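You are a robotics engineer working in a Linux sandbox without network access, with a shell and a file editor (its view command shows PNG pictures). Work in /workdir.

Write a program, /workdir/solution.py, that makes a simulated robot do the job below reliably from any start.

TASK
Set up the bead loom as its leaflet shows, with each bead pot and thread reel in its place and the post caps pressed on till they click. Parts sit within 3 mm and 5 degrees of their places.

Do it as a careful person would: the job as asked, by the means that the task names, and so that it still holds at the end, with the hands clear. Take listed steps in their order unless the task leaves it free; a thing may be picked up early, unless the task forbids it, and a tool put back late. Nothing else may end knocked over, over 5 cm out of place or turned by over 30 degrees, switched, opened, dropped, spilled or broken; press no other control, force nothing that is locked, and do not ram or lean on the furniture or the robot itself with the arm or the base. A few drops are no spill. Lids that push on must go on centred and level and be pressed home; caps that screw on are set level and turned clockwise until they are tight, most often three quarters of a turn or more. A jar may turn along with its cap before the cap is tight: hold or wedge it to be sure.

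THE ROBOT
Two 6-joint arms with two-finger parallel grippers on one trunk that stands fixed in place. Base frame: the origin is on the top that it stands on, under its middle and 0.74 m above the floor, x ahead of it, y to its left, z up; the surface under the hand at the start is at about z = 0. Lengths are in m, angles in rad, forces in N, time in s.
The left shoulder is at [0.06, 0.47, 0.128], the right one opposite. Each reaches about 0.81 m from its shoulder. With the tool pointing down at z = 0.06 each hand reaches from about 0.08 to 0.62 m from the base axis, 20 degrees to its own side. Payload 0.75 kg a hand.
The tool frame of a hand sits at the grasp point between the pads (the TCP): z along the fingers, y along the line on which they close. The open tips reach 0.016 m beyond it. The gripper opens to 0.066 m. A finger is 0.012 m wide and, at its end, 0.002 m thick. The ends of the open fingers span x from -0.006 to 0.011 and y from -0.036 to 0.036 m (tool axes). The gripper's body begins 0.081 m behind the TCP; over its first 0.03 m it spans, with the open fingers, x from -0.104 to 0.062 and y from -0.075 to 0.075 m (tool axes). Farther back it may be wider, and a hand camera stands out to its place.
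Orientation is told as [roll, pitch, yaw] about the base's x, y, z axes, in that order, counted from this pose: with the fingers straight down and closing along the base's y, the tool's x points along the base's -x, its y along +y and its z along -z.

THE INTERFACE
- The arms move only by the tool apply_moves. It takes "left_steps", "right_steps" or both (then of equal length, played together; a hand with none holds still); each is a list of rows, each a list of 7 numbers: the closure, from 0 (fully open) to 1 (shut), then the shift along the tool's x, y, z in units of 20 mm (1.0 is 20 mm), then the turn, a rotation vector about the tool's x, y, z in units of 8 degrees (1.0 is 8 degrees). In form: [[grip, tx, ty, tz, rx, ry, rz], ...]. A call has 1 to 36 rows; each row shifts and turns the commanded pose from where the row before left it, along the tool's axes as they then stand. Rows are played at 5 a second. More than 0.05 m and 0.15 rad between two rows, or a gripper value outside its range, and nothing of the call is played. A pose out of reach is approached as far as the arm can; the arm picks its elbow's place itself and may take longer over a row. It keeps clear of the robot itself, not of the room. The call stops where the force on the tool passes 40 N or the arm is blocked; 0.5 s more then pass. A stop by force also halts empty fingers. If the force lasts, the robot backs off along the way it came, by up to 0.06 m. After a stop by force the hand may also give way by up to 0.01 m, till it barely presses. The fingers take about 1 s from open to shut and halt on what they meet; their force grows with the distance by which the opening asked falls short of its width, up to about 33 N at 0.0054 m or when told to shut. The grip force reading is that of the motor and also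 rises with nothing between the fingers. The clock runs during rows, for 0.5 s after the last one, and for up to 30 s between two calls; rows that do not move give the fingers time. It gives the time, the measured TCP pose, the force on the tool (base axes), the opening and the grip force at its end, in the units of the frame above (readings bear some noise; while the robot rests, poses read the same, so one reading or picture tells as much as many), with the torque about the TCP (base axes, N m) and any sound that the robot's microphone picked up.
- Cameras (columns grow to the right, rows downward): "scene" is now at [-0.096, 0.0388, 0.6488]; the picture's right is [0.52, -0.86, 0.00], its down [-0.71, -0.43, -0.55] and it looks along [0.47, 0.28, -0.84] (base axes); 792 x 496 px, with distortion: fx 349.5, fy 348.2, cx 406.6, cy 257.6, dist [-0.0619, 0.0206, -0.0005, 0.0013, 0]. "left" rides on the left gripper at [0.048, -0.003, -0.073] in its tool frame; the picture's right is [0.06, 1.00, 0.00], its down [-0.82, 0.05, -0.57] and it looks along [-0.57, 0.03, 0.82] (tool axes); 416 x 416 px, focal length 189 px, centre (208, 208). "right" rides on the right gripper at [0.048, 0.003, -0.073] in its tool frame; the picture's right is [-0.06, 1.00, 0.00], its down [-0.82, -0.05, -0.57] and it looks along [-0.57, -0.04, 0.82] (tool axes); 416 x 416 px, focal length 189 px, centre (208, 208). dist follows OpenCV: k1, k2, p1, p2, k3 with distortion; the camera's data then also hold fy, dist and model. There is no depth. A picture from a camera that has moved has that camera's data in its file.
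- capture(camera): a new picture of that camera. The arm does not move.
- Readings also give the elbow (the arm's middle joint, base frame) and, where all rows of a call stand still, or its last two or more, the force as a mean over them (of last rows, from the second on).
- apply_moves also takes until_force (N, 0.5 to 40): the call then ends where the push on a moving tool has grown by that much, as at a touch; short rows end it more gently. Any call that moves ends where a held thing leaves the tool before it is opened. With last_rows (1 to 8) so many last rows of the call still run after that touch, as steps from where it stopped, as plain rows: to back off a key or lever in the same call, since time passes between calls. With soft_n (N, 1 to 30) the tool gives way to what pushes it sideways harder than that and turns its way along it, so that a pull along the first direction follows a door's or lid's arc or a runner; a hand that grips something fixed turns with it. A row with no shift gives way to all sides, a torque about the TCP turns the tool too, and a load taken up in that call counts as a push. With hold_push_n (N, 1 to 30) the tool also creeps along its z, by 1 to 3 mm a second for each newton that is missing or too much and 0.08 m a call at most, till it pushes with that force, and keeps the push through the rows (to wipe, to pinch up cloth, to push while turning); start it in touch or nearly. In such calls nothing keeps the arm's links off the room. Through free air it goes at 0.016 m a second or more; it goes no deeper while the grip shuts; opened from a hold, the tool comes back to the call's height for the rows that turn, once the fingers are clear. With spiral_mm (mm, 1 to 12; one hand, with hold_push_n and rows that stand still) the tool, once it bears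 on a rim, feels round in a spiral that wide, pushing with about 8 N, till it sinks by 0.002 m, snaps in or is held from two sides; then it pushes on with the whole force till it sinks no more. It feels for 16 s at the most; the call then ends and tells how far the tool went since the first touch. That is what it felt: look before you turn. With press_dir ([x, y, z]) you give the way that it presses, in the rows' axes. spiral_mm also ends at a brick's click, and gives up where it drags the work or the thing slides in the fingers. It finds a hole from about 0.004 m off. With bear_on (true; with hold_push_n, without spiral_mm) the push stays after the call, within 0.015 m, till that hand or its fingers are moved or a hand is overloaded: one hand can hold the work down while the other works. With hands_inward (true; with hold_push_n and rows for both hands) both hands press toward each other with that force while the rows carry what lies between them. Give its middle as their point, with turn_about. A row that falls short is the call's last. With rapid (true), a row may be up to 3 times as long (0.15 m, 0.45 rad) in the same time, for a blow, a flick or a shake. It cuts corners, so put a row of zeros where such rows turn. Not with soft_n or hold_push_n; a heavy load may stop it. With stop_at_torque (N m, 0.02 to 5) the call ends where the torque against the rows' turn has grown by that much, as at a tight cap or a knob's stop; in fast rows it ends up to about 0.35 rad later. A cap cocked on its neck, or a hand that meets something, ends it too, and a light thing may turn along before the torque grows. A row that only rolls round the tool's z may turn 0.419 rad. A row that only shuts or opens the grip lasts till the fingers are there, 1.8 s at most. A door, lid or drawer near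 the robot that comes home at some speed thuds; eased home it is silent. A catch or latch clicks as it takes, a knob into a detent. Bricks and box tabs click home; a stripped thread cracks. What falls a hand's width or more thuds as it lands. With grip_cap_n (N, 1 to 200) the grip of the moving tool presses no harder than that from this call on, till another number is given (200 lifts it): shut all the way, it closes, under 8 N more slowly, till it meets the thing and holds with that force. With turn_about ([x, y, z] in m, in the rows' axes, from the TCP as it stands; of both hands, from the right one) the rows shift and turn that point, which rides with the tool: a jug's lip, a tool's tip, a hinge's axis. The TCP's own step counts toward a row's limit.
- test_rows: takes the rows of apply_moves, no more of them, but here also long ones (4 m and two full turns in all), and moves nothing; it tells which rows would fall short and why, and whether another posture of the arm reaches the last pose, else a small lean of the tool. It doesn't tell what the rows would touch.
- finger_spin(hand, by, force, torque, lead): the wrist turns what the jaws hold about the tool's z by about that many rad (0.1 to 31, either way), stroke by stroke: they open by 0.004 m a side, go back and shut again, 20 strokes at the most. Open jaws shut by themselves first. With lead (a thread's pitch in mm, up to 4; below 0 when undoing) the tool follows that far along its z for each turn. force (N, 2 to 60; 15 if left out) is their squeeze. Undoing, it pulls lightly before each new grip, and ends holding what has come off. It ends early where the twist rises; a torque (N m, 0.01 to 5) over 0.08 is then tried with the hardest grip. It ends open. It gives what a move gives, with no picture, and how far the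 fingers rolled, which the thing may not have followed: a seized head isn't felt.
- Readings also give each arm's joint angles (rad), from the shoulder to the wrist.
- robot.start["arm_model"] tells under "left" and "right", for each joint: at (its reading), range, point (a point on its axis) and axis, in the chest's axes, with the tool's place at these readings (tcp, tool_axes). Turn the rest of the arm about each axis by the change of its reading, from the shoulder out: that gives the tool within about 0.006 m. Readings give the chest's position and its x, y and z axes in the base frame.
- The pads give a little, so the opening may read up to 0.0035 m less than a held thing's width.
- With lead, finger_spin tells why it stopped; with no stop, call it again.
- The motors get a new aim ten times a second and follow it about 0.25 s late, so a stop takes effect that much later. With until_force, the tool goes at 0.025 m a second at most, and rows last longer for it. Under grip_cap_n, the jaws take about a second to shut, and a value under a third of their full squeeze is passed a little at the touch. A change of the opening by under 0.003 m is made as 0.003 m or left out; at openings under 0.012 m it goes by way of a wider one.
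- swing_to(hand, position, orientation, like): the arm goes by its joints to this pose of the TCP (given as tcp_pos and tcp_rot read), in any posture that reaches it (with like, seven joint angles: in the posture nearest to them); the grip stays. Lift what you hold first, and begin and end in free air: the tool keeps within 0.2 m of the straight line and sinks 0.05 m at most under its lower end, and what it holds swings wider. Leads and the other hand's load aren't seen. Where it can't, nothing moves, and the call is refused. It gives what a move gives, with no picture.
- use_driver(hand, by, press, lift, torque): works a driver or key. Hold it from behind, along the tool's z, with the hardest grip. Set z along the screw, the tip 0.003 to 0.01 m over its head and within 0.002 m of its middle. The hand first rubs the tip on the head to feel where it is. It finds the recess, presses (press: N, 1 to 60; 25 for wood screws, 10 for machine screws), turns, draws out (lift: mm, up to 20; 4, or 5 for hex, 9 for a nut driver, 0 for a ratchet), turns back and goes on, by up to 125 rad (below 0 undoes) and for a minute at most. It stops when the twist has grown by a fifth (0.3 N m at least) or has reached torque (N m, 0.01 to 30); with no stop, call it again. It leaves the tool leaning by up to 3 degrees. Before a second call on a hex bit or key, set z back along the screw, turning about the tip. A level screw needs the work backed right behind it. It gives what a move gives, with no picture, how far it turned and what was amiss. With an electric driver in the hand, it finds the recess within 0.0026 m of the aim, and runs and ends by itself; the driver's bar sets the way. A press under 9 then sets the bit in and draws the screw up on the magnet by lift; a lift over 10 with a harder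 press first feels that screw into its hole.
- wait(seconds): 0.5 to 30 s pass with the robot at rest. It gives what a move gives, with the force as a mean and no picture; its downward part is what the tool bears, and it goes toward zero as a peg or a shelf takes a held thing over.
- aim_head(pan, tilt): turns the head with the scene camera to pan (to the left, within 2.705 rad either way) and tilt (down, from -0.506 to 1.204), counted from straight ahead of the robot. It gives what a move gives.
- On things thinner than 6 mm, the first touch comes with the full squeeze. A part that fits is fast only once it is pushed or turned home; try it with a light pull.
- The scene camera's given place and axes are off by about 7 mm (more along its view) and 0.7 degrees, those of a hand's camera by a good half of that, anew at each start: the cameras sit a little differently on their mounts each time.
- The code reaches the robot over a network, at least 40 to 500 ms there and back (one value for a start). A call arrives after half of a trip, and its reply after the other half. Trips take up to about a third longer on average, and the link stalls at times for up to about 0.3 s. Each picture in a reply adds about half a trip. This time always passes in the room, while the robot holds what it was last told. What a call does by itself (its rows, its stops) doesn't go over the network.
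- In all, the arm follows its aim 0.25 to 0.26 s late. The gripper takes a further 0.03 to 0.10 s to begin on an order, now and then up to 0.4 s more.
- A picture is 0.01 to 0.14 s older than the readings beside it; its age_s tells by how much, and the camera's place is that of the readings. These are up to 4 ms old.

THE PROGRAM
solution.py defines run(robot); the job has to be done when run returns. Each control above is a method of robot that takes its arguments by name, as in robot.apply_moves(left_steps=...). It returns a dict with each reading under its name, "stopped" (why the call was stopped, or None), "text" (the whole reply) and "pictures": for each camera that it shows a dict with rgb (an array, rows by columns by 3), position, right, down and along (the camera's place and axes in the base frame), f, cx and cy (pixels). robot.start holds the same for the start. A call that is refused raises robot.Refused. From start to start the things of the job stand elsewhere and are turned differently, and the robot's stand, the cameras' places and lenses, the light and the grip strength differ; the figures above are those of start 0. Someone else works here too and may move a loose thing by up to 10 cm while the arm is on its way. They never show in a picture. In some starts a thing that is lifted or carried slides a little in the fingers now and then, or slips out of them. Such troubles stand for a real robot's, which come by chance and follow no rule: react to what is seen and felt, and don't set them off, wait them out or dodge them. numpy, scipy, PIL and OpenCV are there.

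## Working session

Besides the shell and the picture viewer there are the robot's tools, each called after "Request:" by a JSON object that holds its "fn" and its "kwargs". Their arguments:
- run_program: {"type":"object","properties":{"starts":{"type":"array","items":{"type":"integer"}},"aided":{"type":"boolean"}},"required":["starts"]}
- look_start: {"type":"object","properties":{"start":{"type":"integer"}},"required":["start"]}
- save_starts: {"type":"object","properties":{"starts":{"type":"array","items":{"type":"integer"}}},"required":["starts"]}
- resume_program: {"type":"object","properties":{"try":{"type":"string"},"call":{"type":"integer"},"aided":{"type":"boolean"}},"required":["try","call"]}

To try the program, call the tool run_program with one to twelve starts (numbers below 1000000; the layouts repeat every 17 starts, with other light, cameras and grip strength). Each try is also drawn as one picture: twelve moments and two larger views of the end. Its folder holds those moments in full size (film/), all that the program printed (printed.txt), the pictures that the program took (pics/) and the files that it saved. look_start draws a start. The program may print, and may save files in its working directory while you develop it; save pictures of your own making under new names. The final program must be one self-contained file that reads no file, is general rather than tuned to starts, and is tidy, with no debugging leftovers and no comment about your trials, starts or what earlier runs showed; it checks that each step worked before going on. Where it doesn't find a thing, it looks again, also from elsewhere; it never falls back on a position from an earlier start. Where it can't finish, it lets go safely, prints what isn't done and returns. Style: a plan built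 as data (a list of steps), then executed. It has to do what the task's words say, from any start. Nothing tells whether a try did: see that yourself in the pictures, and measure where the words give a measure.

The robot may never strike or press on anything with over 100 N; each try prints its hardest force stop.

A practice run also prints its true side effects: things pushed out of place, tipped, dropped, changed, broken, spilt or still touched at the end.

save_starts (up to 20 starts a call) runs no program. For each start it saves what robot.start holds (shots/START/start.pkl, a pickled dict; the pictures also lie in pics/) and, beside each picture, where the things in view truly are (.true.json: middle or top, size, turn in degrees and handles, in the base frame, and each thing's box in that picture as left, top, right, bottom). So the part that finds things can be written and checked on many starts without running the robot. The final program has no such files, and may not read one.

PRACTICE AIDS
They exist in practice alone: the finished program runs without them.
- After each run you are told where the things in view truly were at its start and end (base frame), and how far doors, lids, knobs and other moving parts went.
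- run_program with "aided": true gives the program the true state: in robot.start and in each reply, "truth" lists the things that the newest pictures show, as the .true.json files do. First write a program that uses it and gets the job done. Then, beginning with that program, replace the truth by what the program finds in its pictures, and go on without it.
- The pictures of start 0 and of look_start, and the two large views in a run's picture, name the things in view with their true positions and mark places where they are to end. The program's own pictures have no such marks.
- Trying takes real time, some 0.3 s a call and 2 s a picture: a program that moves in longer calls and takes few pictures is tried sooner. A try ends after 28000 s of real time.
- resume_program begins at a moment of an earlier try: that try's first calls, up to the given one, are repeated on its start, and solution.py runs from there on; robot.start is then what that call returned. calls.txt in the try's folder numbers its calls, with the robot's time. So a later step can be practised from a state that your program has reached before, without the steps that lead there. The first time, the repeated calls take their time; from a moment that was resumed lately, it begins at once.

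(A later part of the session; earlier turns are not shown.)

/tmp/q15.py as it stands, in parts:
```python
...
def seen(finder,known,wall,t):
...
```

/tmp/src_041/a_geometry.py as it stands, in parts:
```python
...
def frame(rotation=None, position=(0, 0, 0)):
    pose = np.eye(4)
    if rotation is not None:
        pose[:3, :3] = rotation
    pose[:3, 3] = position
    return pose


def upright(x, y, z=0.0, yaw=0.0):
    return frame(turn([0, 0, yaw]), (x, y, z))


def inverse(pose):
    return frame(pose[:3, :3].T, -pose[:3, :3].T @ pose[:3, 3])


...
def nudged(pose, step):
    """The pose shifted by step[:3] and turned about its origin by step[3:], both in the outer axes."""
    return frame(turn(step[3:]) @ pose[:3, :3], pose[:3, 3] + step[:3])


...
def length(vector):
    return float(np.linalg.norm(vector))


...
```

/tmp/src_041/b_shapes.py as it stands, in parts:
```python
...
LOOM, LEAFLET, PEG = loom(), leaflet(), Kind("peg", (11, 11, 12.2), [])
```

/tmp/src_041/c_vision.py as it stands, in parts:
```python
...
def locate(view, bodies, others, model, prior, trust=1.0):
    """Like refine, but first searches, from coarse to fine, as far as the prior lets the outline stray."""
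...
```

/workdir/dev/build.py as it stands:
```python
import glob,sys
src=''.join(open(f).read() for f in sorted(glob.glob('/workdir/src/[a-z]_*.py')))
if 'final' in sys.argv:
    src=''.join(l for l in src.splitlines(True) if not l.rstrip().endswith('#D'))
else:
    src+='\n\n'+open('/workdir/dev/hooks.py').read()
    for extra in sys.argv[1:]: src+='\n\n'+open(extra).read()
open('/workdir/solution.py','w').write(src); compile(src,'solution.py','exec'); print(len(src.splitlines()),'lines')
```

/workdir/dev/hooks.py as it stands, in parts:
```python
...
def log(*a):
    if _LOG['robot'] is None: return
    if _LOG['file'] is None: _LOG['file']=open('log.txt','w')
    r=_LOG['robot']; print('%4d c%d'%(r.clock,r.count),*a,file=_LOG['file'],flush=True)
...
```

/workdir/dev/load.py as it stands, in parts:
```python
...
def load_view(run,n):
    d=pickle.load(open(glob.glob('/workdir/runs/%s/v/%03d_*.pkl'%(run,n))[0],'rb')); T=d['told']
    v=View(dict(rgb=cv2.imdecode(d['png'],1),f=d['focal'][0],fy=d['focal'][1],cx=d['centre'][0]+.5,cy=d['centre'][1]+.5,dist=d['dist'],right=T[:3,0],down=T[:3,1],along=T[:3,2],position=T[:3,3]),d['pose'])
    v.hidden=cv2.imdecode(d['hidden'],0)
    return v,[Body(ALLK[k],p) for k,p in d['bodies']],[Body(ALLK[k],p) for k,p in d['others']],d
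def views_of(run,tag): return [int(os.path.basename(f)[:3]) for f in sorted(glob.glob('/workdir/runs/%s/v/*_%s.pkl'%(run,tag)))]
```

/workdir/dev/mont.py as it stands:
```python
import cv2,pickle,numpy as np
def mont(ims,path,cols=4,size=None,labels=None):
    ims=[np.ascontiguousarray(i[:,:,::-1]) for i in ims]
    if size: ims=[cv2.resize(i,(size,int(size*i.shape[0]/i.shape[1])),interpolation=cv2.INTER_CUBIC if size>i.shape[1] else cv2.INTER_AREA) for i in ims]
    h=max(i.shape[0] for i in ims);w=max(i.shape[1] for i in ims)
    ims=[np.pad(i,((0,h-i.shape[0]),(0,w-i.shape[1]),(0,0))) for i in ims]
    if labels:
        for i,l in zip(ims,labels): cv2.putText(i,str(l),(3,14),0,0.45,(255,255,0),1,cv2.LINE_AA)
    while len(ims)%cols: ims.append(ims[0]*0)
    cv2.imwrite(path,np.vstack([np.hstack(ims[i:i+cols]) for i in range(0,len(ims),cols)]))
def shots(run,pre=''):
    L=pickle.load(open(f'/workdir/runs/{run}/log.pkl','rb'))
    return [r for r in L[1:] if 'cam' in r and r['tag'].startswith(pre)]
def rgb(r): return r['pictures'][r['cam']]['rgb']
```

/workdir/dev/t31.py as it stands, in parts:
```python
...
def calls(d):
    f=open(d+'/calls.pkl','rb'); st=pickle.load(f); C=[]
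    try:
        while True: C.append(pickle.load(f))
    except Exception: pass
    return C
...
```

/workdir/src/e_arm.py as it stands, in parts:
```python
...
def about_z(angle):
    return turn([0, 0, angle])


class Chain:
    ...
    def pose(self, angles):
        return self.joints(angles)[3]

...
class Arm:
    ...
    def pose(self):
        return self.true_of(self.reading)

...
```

```bash
cd /workdir; grep -H -E "SETBACK|CRASH|held thing|leant|wall" runs/043*/log.txt | cut -c1-170; python3 - <<'E'
import pickle,glob,numpy as np,re
for d in sorted(glob.glob('/workdir/runs/043_*')+glob.glob('/workdir/runs/038_*')):
    f=open(d+'/calls.pkl','rb'); pickle.load(f); C=[]
    while True:
        try: C.append(pickle.load(f))
        except EOFError: break
    out=[]
    for i,(n,k,r,a) in enumerate(C):
        for s in('left','right'):
            if s+'_contact_force' in r and (s+'_steps' in k or k.get('hand')==s):
                F=np.linalg.norm(r[s+'_contact_force']); out.append((F,i+1,s[0],k.get('hold_push_n'),k.get('spiral_mm'),len(k.get(s+'_steps',[])),round(r[s+'_joint angles'][3],2)))
    out.sort(reverse=True,key=lambda x:x[0]); print(d[-12:],'; '.join('%.0fN c%d %s p%s s%s rows%d el%s'%o for o in out[:4]))
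E
```

```text
runs/043_start154/log.txt:   8 c6 wall 0.640
runs/043_start154/log.txt:  52 c22 wall 0.648
runs/043_start154/log.txt: 383 c203 SETBACK the fingers have not closed on the comb as they should
runs/043_start154/log.txt: 411 c217 SETBACK the fingers have not closed on the comb as they should
runs/043_start156/log.txt:   8 c6 wall 0.702
runs/043_start156/log.txt:  53 c22 wall 0.698
runs/043_start159/log.txt:   9 c6 wall 0.622
runs/043_start159/log.txt:  49 c22 wall 0.600
runs/043_start159/log.txt: 669 c425 SETBACK the loom is not where it was
runs/043_start161/log.txt:   6 c6 wall 0.642
runs/043_start161/log.txt:  56 c22 wall 0.650
runs/043_start162/log.txt:   5 c6 wall 0.642
runs/043_start162/log.txt:  47 c22 wall 0.650
runs/043_start163/log.txt:   8 c6 wall 0.654
runs/043_start163/log.txt:  57 c22 wall 0.646
runs/043_start164/log.txt:   7 c6 wall 0.604
runs/043_start164/log.txt:  50 c22 wall 0.604
runs/043_start164/log.txt: 181 c113 SETBACK the black reel is not where it was
runs/043_start164/log.txt: 529 c347 !! apply_moves stopped in row 6 (left hand): the held thing left the tool; the commanded pose is now the measured one {}
runs/043_start164/log.txt: 529 c347 SETBACK the left arm stopped: stopped in row 6 (left hand): the held thing left the tool; the commanded pose is now the measured one
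runs/043_start165/log.txt:   6 c6 wall 0.650
runs/043_start165/log.txt:  51 c22 wall 0.646
038_start137 33N c629 l p30 sNone rows8 el2.29; 25N c803 l p23 sNone rows8 el1.05; 23N c628 l p23 sNone rows8 el2.29; 22N c272 l pNone sNone rows5 el1.12
038_start138 22N c375 l pNone sNone rows9 el2.23; 20N c618 r p16 sNone rows8 el1.27; 20N c567 r p16 sNone rows8 el1.49; 20N c303 l pNone sNone rows4 el2.0
038_start139 27N c66 l pNone sNone rows4 el2.46; 26N c164 l pNone sNone rows4 el2.31; 24N c91 l pNone sNone rows3 el2.39; 20N c438 l p16 sNone rows8 el1.57
038_start140 18N c526 r p16 sNone rows8 el1.48; 18N c579 r p16 sNone rows8 el1.23; 17N c108 l pNone sNone rows8 el0.63; 17N c181 l pNone sNone rows19 el0.74
038_start141 18N c74 r pNone sNone rows4 el0.97; 17N c531 r p16 sNone rows8 el1.22; 16N c66 r pNone sNone rows9 el0.67; 15N c11 l pNone sNone rows31 el0.74
038_start142 21N c469 r p16 sNone rows8 el1.72; 20N c438 r p16 sNone rows8 el1.56; 18N c171 l pNone sNone rows4 el1.07; 17N c146 l pNone sNone rows4 el1.82
038_start143 20N c507 r p16 sNone rows8 el1.34; 20N c454 r p16 sNone rows8 el1.56; 18N c420 l p16 sNone rows8 el1.92; 18N c92 r pNone sNone rows4 el1.12
038_start152 27N c567 r p23 sNone rows8 el1.17; 23N c42 l pNone sNone rows4 el2.14; 22N c566 r p16 sNone rows8 el1.15; 19N c525 r p16 sNone rows8 el1.44
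043_start154 28N c594 l p23 sNone rows8 el1.05; 26N c559 l p23 sNone rows8 el1.23; 20N c266 l pNone sNone rows4 el2.38; 20N c558 l p16 sNone rows8 el1.21
043_start156 23N c165 l pNone sNone rows4 el2.3; 22N c214 l pNone sNone rows4 el2.5; 19N c443 l p16 sNone rows8 el1.58; 19N c240 l pNone sNone rows4 el2.25
043_start159 19N c449 r p16 sNone rows8 el1.73; 16N c58 r pNone sNone rows11 el0.77; 16N c205 l pNone sNone rows23 el0.78; 16N c3 r pNone sNone rows0 el0.72
043_start161 27N c487 r p23 sNone rows8 el1.36; 20N c217 l pNone sNone rows4 el2.32; 20N c486 r p16 sNone rows8 el1.35; 19N c541 r p16 sNone rows8 el1.13
043_start162 20N c43 l pNone sNone rows1 el2.4; 17N c33 l pNone sNone rows7 el0.69; 16N c68 r p8 s3 rows6 el1.05; 16N c480 l p16 sNone rows8 el1.17
043_start163 20N c456 r p16 sNone rows8 el1.39; 17N c348 l pNone sNone rows2 el0.82; 16N c305 l pNone sNone rows4 el1.12; 16N c478 r pNone sNone rows7 el0.74
043_start164 19N c576 r p16 sNone rows8 el1.21; 18N c91 r pNone sNone rows4 el1.07; 18N c137 l pNone sNone rows10 el2.05; 18N c543 r p16 sNone rows8 el1.5
043_start165 20N c492 r p16 sNone rows8 el1.31; 17N c65 l pNone sNone rows1 el1.88; 17N c113 r pNone sNone rows4 el1.03; 16N c204 l pNone sNone rows22 el0.77
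```

```bash
cd /workdir && awk '$1>=340 && $1<=470' runs/043_start154/log.txt | grep -v creep | cut -c1-220; echo; awk '$1>=640 && $1<=700' runs/043_start159/log.txt | grep -v creep | cut -c1-220
```

```text
 343 c179 gripped width 21.2 off [-1.0 -0.2 -0.9 | 0.1 -0.1 -0.1]
 345 c180 -- put final cost 0.1
 348 c182 held first 0.71 best 0.73 change [0.6 0.0 -0.6 | 0.1 1.0 0.0]
 348 c182 038_loom seen 0.8232842738982186 [np.float64(0.82)] comb err [-3.2 1.0 0.0] -0.5; loom err [-3.6 1.1 0.0] -0.5
 354 c186 held first 0.76 best 0.76 change [0.1 -0.0 -0.1 | 0.0 0.2 -0.0]
 354 c186 039_loom seen 0.7281905031905427 [np.float64(0.73)] comb err [-4.2 0.9 0.2] -0.5; loom err [-3.7 1.1 0.0] -0.5
 358 c188 at entry [-0.1 0.4 13.2 | -0.0 -0.1 0.2] comb [0.279, 0.257, 0.062] yaw 93 z [0.031, 0.093]
 360 c189 entered [-0.5 0.3 5.2 | -0.0 -0.1 0.0] comb [0.278, 0.257, 0.054] yaw 93 z [0.023, 0.085] [0.2, 0.1, 2.8]
 361 c190 entered [0.1 -0.6 0.4 | -0.0 -0.1 0.0] comb [0.279, 0.256, 0.049] yaw 93 z [0.019, 0.079] [-0.1, 1.4, 11.1]
 365 c192 let go comb [0.279, 0.256, 0.049] yaw 93 z [0.019, 0.079]
 365 c193 040_loom seen 0.7611498339975955 [np.float64(0.76)] loom err [-3.5 1.0 0.0] -0.5
 365 c193 041_check comb at -102, 0 mm support 0.80 off [0.4 -0.2 0.5 | 0.1 0.8 -0.1] comb err [-3.6 0.7 0.5] -0.6
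 365 c193 == comb at 102, 0 mm   final left from [43.7 310.4 30.0] width 22 place [36.0 0.0 7.0] tilt 0>0 lean 12 roll -0.44 cost 8.9 1.8 0.0 cpu 23
 369 c195 042_spot merit 0.69 support 0.82 moved [0.4 -1.2 -0.3 | 0.0 -0.0 0.5] comb err [-2.9 0.3 -0.3] 0.0
 373 c198 043_spot merit 0.66 support 0.76 moved [-0.3 0.2 0.2 | 0.0 -0.0 -0.0] comb err [-3.2 0.4 -0.1] 0.0
 383 c203 gripped width 26.7 off [-1.6 1.0 -0.0 | -0.4 -0.2 -0.1]
 383 c203 SETBACK the fingers have not closed on the comb as they should
 390 c207 044_survey missing [] leaflets 2 merits post:0.84 roller:0.83 roller:0.82 comb:0.82 cpu 27
 390 c207     loom err [-3.6 0.7 0.0] -0.5; post err [-4.6 0.4 0.0] -0.7; post err [-2.4 -0.1 0.0] -0.9; cap err [-291.1 -14.4 0.0] -6.6
 390 c207 == comb at 102, 0 mm   final left from [37.3 307.9 30.0] width 22 place [36.0 0.0 7.0] tilt 0>0 lean 12 roll -0.44 cost 11.0 1.8 0.0 cpu 27
 398 c209 045_spot merit 0.66 support 0.79 moved [0.5 -0.8 -0.2 | 0.0 -0.0 0.4] comb err [-3.2 0.1 -0.2] -0.5
 402 c212 046_spot merit 0.62 support 0.71 moved [-0.1 -0.0 0.2 | 0.0 -0.0 0.0] comb err [-3.3 0.1 0.0] -0.4
 411 c217 gripped width 26.2 off [-0.7 0.6 -0.2 | -0.2 -0.0 0.5]
 411 c217 SETBACK the fingers have not closed on the comb as they should
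 419 c221 047_survey missing [] leaflets 2 merits post:0.85 comb:0.84 roller:0.84 roller:0.83 cpu 31
 419 c221     loom err [-3.6 0.7 0.0] -0.5; post err [-4.5 0.4 0.0] -0.5; post err [-2.5 -0.1 0.0] -0.4; cap err [-291.0 -14.4 0.0] -6.3
 419 c221 == comb at 102, 0 mm   final left from [30.5 305.4 30.0] width 22 place [36.0 0.0 7.0] tilt 0>0 lean 12 roll -0.44 cost 13.2 1.8 0.0 cpu 31
 426 c223 048_spot merit 0.71 support 0.82 moved [0.6 -0.7 -0.1 | 0.0 -0.0 0.2] comb err [-2.9 0.6 -0.1] 0.2
 430 c226 049_spot merit 0.59 support 0.72 moved [-0.2 0.2 -0.1 | 0.0 -0.0 -0.0] comb err [-3.1 0.9 -0.2] 0.2
 440 c231 gripped width 21.2 off [-1.2 0.7 -0.7 | 0.3 -0.0 0.0]
 443 c232 -- put final cost 1.8
 447 c234 held first 0.51 best 0.59 change [1.7 -0.4 -2.9 | 0.1 0.0 -0.5]
 447 c234 050_loom seen 0.9293764417516849 [np.float64(0.93)] comb err [-4.4 0.5 1.0] -0.3; loom err [-3.6 0.7 0.0] -0.5
 453 c238 held first 0.55 best 0.55 change [0.2 -0.0 -0.1 | 0.0 0.1 -0.0]
 453 c238 051_loom seen 0.5973382499780675 [np.float64(0.6), np.float64(0.58), np.float64(0.53)] comb err [-4.9 0.3 1.3] -0.2; loom err [-3.6 0.8 0.0] -0.5
 457 c240 at entry [0.4 0.5 13.3 | 0.1 0.0 -0.2] comb [0.289, 0.053, 0.061] yaw 92 z [0.03, 0.091]
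 459 c241 entered [-1.2 0.1 6.5 | -0.1 -0.1 0.0] comb [0.287, 0.053, 0.054] yaw 93 z [0.024, 0.085] [1.1, -2.4, 2.5]
 461 c242 entered [-1.0 -0.3 1.6 | -0.0 0.1 0.0] comb [0.288, 0.053, 0.049] yaw 93 z [0.019, 0.08] [4.3, -4.4, 13.4]
 465 c244 let go comb [0.288, 0.052, 0.049] yaw 93 z [0.019, 0.079]
 465 c245 052_loom seen 0.8354973949471614 [np.float64(0.84)] loom err [-3.4 0.6 0.0] -0.5
 465 c245 053_check comb at 102, 0 mm support 0.79 off [0.0 -0.1 0.8 | -0.2 -0.2 0.0] comb err [-3.9 0.6 0.8] -0.5
 465 c245 == post at -145, -46 mm   final left from [443.5 440.9 32.0] width 22 place [0.0 0.0 5.0] tilt 0>0 lean 0 roll 0.00 cost 0.1 0.1 0.0 cpu 35

 646 c412 093_spot merit 0.80 support 1.00 moved [-1.5 -0.9 -0.1 | -0.0 0.0 -0.1] cap err [-15.3 156.4 -0.1] 58.9
 649 c415 094_spot merit 0.75 support 0.99 moved [-0.2 -0.0 -0.8 | 0.0 0.0 0.5] cap err [-15.5 156.4 -1.0] 59.4
 655 c419 gripped width 33.1 off [1.0 -0.1 -2.5 | -0.1 -0.2 0.0]
 657 c420 -- put final cost 2.6
 665 c422 held first 0.61 best 0.61 change [0.7 0.0 0.4 | 0.0 -0.1 0.0]
 665 c422 095_loom seen 0.45549159371324105 [np.float64(0.46), np.float64(0.45), np.float64(0.41)] cap err [-89.9 -8.5 46.9] -0.7; loom err [0.9 1.1 0.0] -0.6
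 669 c425 held first 0.99 best 0.99 change [0.1 -0.0 0.2 | -0.0 0.1 0.0]
 669 c425 096_loom seen 0.0 [np.float64(0.42), np.float64(0.39), np.float64(0.35)] cap err [-107.2 -22.8 22.7] 1.0; loom err [0.9 1.1 0.0] -0.6
 669 c425 SETBACK the loom is not where it was
 682 c430 097_survey missing [] leaflets 2 merits cap:0.91 cap:0.84 cpu 52
 682 c430     loom err [0.8 0.6 0.0] -0.6; cap err [-159.6 -79.3 0.0] 30.9; cap err [-2.8 -1.9 0.0] -0.3
 682 c430 -- put final cost 5.5
 692 c433 held first 0.29 best 0.61 change [1.1 0.0 3.9 | -0.0 0.7 0.1]
 692 c433 098_loom seen 0.4659896180975073 [np.float64(0.47), np.float64(0.46), np.float64(0.42)] cap err [-92.3 -6.9 45.8] -0.8; loom err [0.7 0.9 0.0] -0.7
 696 c436 held first 0.98 best 0.98 change [0.0 0.0 0.1 | -0.0 0.1 0.0]
 696 c436 099_loom seen 0.455233409211587 [np.float64(0.46), np.float64(0.43), np.float64(0.39)] cap err [-107.2 -23.0 23.2] 0.9; loom err [0.7 0.9 0.0] -0.7
```

```bash
cd /workdir && sed -n 84,104p src/g_bench.py; python3 dev/vm.py 3 620 043_start159:95,96,99; python3 - <<'E'
import re,glob,numpy as np
for d in sorted(glob.glob('/workdir/runs/04[03]_*')+glob.glob('/workdir/runs/03[038]_*')+glob.glob('/workdir/runs/029_*')):
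    try: t=open(d+'/log.txt').read()
    except: continue
    v=[max(float(x) for x in re.findall(r'0\.\d+',m)) if re.findall(r'0\.\d+',m) else 0 for m in re.findall(r'_loom seen \S+ (\[.*?\])',t)]
    v=np.sort(v); 
    if v[0]<0.5: print(d[-12:],v[:6], len(re.findall('SETBACK the loom is not',t)))
E
```

```text
    def learn_loom(self, view, camera, others=()):
        """Fits the loom and the parts on it to a view, and gives the fit's support, or 0 if the loom is not there.

        `camera` tells the view's pose under the calibration."""
        calibration, before = self.calibration, self.calibration.belief
        fits = [(LEAST_SUPPORT, before)]
        for slack in (0, 0.003, 0.008):
            calibration.belief = before
            calibration.loosen("loom", [slack, slack, 5 * slack])
            support = calibration.learn(view, self.assembly(), [*self.loose, *others],
                                        lambda: (camera(), calibration.loom_pose()))
            fits.append((support - 8 * slack, calibration.belief))
            if support > 0.66:
                break
        self.last_support = [round(fit[0], 2) for fit in fits[1:]]  #D
        support, calibration.belief = max(fits, key=lambda fit: fit[0])
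        view.pose = camera()
        return support * (support > LEAST_SUPPORT)

    def learn_arm(self, arm, looks):
        """Takes an arm's first looks at the loom in, in the order that fits best, since an early misfit would stick."""
029_start104 [0.49 0.56 0.6  0.61 0.65 0.67] 0
038_start140 [0.48 0.58 0.59 0.64 0.66 0.69] 0
043_start159 [0.42 0.46 0.46 0.47 0.56 0.57] 1
```

View /workdir/tmp/a.png

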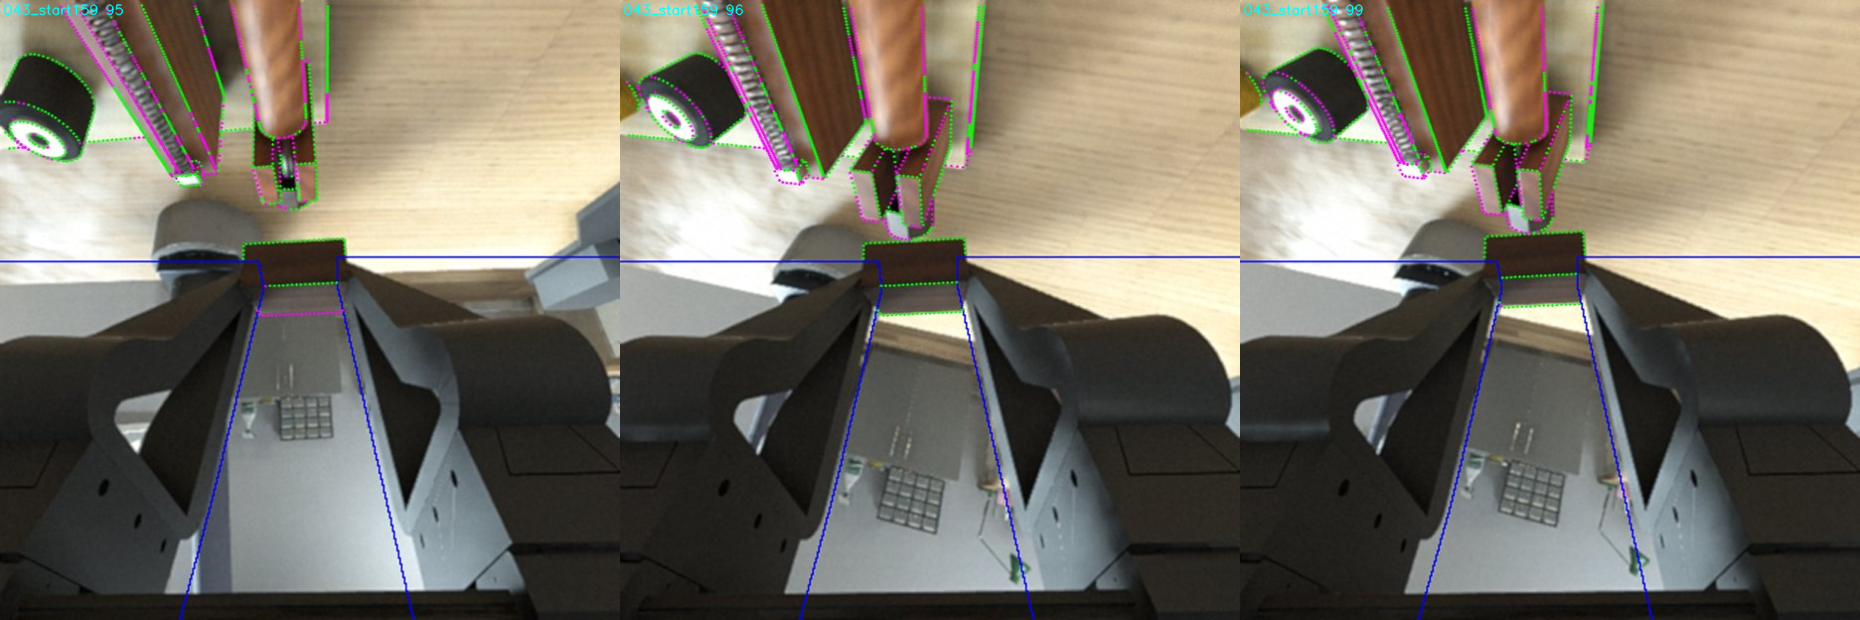

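```bash
cd /workdir && grep -n "LEAST_SUPPORT" src/*.py | head; grep -H "_loom seen 0.0 " runs/0[234]*/log.txt | sed 's/np.float64//g' | cut -c1-200
```

```text
src/g_bench.py:6:LEAST_SUPPORT = 0.43        # the share of the loom's outline that a view has to bear out
src/g_bench.py:89:        fits = [(LEAST_SUPPORT, before)]
src/g_bench.py:101:        return support * (support > LEAST_SUPPORT)
runs/043_start159/log.txt: 669 c425 096_loom seen 0.0 [(0.42), (0.39), (0.35)] cap err [-107.2 -22.8 22.7] 1.0; loom err [0.9 1.1 0.0] -0.6
```

```bash
cd /workdir && grep -n -A22 "def load_view" dev/load.py; grep -H -E "SETBACK the loom|does not see" runs/0[1234]*/log.txt | cut -c1-120 | tail; grep -n -A12 "^def locate" src/c_vision.py
```

```text
33:def load_view(run,n):
34-    d=pickle.load(open(glob.glob('/workdir/runs/%s/v/%03d_*.pkl'%(run,n))[0],'rb')); T=d['told']
35-    v=View(dict(rgb=cv2.imdecode(d['png'],1),f=d['focal'][0],fy=d['focal'][1],cx=d['centre'][0]+.5,cy=d['centre'][1]+.5,dist=d['dist'],right=T[:3,0],down=T[:3,1],along=T[:3,2],position=T[:3,3]),d['pose'])
36-    v.hidden=cv2.imdecode(d['hidden'],0)
37-    return v,[Body(ALLK[k],p) for k,p in d['bodies']],[Body(ALLK[k],p) for k,p in d['others']],d
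38-def views_of(run,tag): return [int(os.path.basename(f)[:3]) for f in sorted(glob.glob('/workdir/runs/%s/v/*_%s.pkl'%(run,tag)))]
runs/024_start70/log.txt:1071 c570 SETBACK the loom is not where it was
runs/024_start70/log.txt:1098 c580 SETBACK the loom is not where it was
runs/027_start84/log.txt: 549 c345 SETBACK the loom is not where it was
runs/030_start111/log.txt: 814 c467 SETBACK the loom is not where it was
runs/030_start113/log.txt:  64 c30 SETBACK the loom is not where it was
runs/034_start125/log.txt:1254 c673 SETBACK the loom is not where it was
runs/034_start125/log.txt:1265 c677 SETBACK the loom is not where it was
runs/036_start135/log.txt: 124 c53 SETBACK the loom is not where it was
runs/040_start14/log.txt:  89 c48 SETBACK the loom is not where it was
runs/043_start159/log.txt: 669 c425 SETBACK the loom is not where it was
276:def locate(view, bodies, others, model, prior, trust=1.0):
277-    """Like refine, but first searches, from coarse to fine, as far as the prior lets the outline stray."""
278-    prior = np.diag(np.square(prior)) if np.ndim(prior) == 1 else prior
279-    root, values = np.linalg.cholesky(prior), np.zeros(len(prior))
280-    place_all(view, bodies, model, values)
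281-    outline = Outline(view, bodies, others, 6.0)
282-    if len(outline.points) < len(prior):
283-        return refine(view, bodies, others, model, values, prior, trust=trust)
284-    pixels = outline.pixels(*model(values))
285-    slope = np.stack([(outline.pixels(*model(1e-3 * way)) - pixels).ravel() / 1e-3 for way in root.T], 1)
286-    _, sizes, ways = np.linalg.svd(slope / np.sqrt(len(pixels)), full_matrices=False)
287-    reach, per_pixel = 2.7 * sizes, ways @ root.T / np.maximum(sizes, 1e-6)[:, None]
288-    while reach.max() > 3.5:
```

```bash
cd /workdir && grep -H -B1 -E "SETBACK the loom" runs/0[234]*/log.txt | grep -v SETBACK | sed 's/np.float64//g' | cut -c1-190; cat > dev/t49.py <<'E'
exec(open('/workdir/dev/load.py').read())
rng=np.random.default_rng(0); R=[]
for run in sorted(glob.glob('/workdir/runs/043_*')):
    run=os.path.basename(run)
    for n in views_of(run,'loom')[::2]:
        v,B,O,d=load_view(run,n); held=[b for b in B[:1] if b.kind is not LOOM]; A=B[len(held):]; pose=A[0].pose.copy(); riders=[inverse(pose)@b.pose for b in A]; cam=v.pose.copy()
        for rep in range(2):
            a=rng.uniform(0,2*np.pi); r=rng.uniform(0.02,0.1); P=upright(r*np.cos(a),r*np.sin(a))@pose@frame(about_z(rng.normal()*0.1*rep)); best=0
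            for slack in (0,0.003,0.008):
                s=np.hypot(slack,0.001)
                fit=locate(v,A,held,lambda x:(nudged(cam,x[:6]),[nudged(P,x[6:])@k for k in riders]),[.001]*3+[.004]*3+[s,s,1e-5,1e-5,1e-5,5*s],trust=0.15)
                best=max(best,fit.support@fit.seen/max(fit.seen.sum(),100)-8*slack)
            left=length((nudged(P,fit.values[6:])[:3,3]-pose[:3,3]))
            R.append((best,run,n,len(A),r,left))
R.sort(reverse=True)
for r in R[:14]: print('%.2f %s %d parts %d moved %.3f left %.3f'%r)
print(len(R),np.percentile([r[0] for r in R],[50,90,99]))
E
time python3 dev/t49.py
```

```text
runs/020_start45/log.txt- 147 c70 020_loom not seen while spotting loom err [-2.8 -54.5 0.0] 0.7
runs/020_start45/log.txt- 158 c74 021_loom not seen while spotting loom err [-2.8 -54.5 0.0] 0.7
--
runs/020_start45/log.txt- 337 c170 043_loom not seen while spotting loom err [7.4 -55.1 0.0] 0.6
--
runs/020_start45/log.txt- 385 c196 049_loom not seen while spotting loom err [7.4 -55.1 0.0] 0.6
runs/020_start45/log.txt- 397 c200 050_loom not seen while spotting loom err [7.4 -55.1 0.0] 0.6
--
runs/021_start42/log.txt- 128 c57 019_loom not seen while spotting loom err [2.7 1.1 0.0] -0.6
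--
runs/023_start65/log.txt- 159 c97 025_loom not seen while spotting loom err [4.3 0.8 0.0] 0.5
--
runs/024_start70/log.txt- 264 c135 033_loom seen False [(0.13), (0.14), (0.11)] black reel err [3.5 1.7 -0.9] 0.0; loom err [1.7 1.5 0.0] 0.3
--
runs/024_start70/log.txt-1071 c570 124_loom seen False [(0.37), (0.36), (0.32)] cap err [-0.1 0.0 0.6] 0.6; loom err [0.5 -0.2 0.0] -0.7
--
runs/024_start70/log.txt-1098 c580 127_loom seen False [(0.36), (0.33), (0.29)] cap err [0.8 -0.0 -0.1] 0.0; loom err [2.2 1.1 0.0] -0.1
--
runs/027_start84/log.txt- 549 c345 085_loom not seen while spotting loom err [5.9 3.3 0.0] 0.2
--
runs/030_start111/log.txt- 814 c467 107_loom not seen while spotting 
--
runs/030_start113/log.txt-  64 c30 005_loom not seen while spotting 
--
runs/034_start125/log.txt-1254 c673 151_loom not seen while spotting loom err [0.2 1.1 0.0] -1.2
--
runs/034_start125/log.txt-1265 c677 152_loom not seen while spotting loom err [0.2 1.1 0.0] -1.2
--
runs/036_start135/log.txt- 124 c53 010_loom not seen while spotting loom err [4.0 2.0 0.0] 0.5
--
runs/040_start14/log.txt-  89 c48 007_loom not seen while spotting loom err [2.4 -1.4 0.0] 0.7
--
runs/043_start159/log.txt- 669 c425 096_loom seen 0.0 [(0.42), (0.39), (0.35)] cap err [-107.2 -22.8 22.7] 1.0; loom err [0.9 1.1 0.0] -0.6
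0.92 043_start164 5 parts 1 moved 0.026 left 0.001
0.90 043_start165 8 parts 1 moved 0.021 left 0.001
0.89 043_start164 19 parts 3 moved 0.023 left 0.001
0.88 043_start164 19 parts 3 moved 0.024 left 0.001
0.88 043_start161 67 parts 11 moved 0.027 left 0.001
0.88 043_start159 7 parts 2 moved 0.038 left 0.001
0.87 043_start163 5 parts 1 moved 0.037 left 0.001
0.86 043_start164 7 parts 2 moved 0.022 left 0.001
0.86 043_start154 50 parts 7 moved 0.032 left 0.001
0.85 043_start162 21 parts 4 moved 0.032 left 0.001
0.84 043_start164 12 parts 2 moved 0.026 left 0.001
0.82 043_start163 70 parts 12 moved 0.020 left 0.000
0.81 043_start161 17 parts 3 moved 0.035 left 0.001
0.79 043_start162 101 parts 16 moved 0.027 left 0.001
434 [0.11 0.7  0.88]
real	3m25.218s
user	5m40.540s
sys	0m0.822s
```

```bash
cd /workdir && sed -i 's/\[::2\]/[1::3]/; s/^R.sort(reverse=True)/R=sorted([r for r in R if r[5]>0.005],reverse=True)/' dev/t49.py && time OMP_NUM_THREADS=1 OPENBLAS_NUM_THREADS=1 python3 dev/t49.py
```

```text
0.56 043_start161 30 parts 5 moved 0.086 left 0.078
0.55 043_start161 18 parts 3 moved 0.066 left 0.064
0.53 043_start156 30 parts 5 moved 0.053 left 0.055
0.53 043_start154 27 parts 4 moved 0.054 left 0.056
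0.48 043_start163 30 parts 5 moved 0.094 left 0.090
0.47 043_start159 57 parts 9 moved 0.031 left 0.005
0.46 043_start164 6 parts 1 moved 0.058 left 0.057
0.42 043_start164 69 parts 10 moved 0.051 left 0.045
0.40 043_start159 30 parts 5 moved 0.068 left 0.056
0.38 043_start162 44 parts 7 moved 0.049 left 0.055
0.36 043_start156 36 parts 6 moved 0.053 left 0.056
0.36 043_start154 39 parts 6 moved 0.062 left 0.056
0.35 043_start154 39 parts 6 moved 0.051 left 0.056
0.35 043_start164 42 parts 6 moved 0.080 left 0.057
252 [0.09 0.26 0.53]
real	2m17.515s
user	2m16.348s
sys	0m0.707s
```

```bash
cd /workdir && python3 dev/build.py final && python3 dev/unused.py; awk 'length>120' solution.py | head; cp solution.py /tmp/solution_044.py; rm -rf /tmp/src_044; cp -r src /tmp/src_044; diff /tmp/solution_041.py solution.py
```

```text
2551 lines
never loaded ['_', 'run']
tool {'roll'}
tool {'roll'}
undefined set()
800c800
< NEAREST_WALL = 0.58     # the y that the room's left wall is taken to have until it has been seen
---
> NEAREST_WALL = 0.58     # the least y that the room's left wall is taken to have
932c932,933
<         self.bias, self.sounds, self.wall = np.zeros(6), [], NEAREST_WALL
---
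>         self.bias, self.sounds = np.zeros(6), []
>         self.wall_seen, self.wall_felt = NEAREST_WALL, np.inf
951a953,956
>     def wall(self):
>         return max(min(self.wall_seen, self.wall_felt), NEAREST_WALL)
> 
>     @property
972a978,979
>         if reply["stopped"] and any(f"{self.side} upper arm leant" in name for name in reply):
>             self.wall_felt = min(self.wall_felt, self.chain.leftmost(self.chain.angles(self.pose)) - 0.012)
1623c1630
<                     self.arms[0].wall = self.arms[1].wall = find_wall(finder) or self.arms[0].wall
---
>                     self.arms[0].wall_seen = find_wall(finder) or self.arms[0].wall_seen
2227a2235
>         self.bench.arms[0].wall_seen -= 0.025      # what the head's camera may be off by until it is calibrated
```

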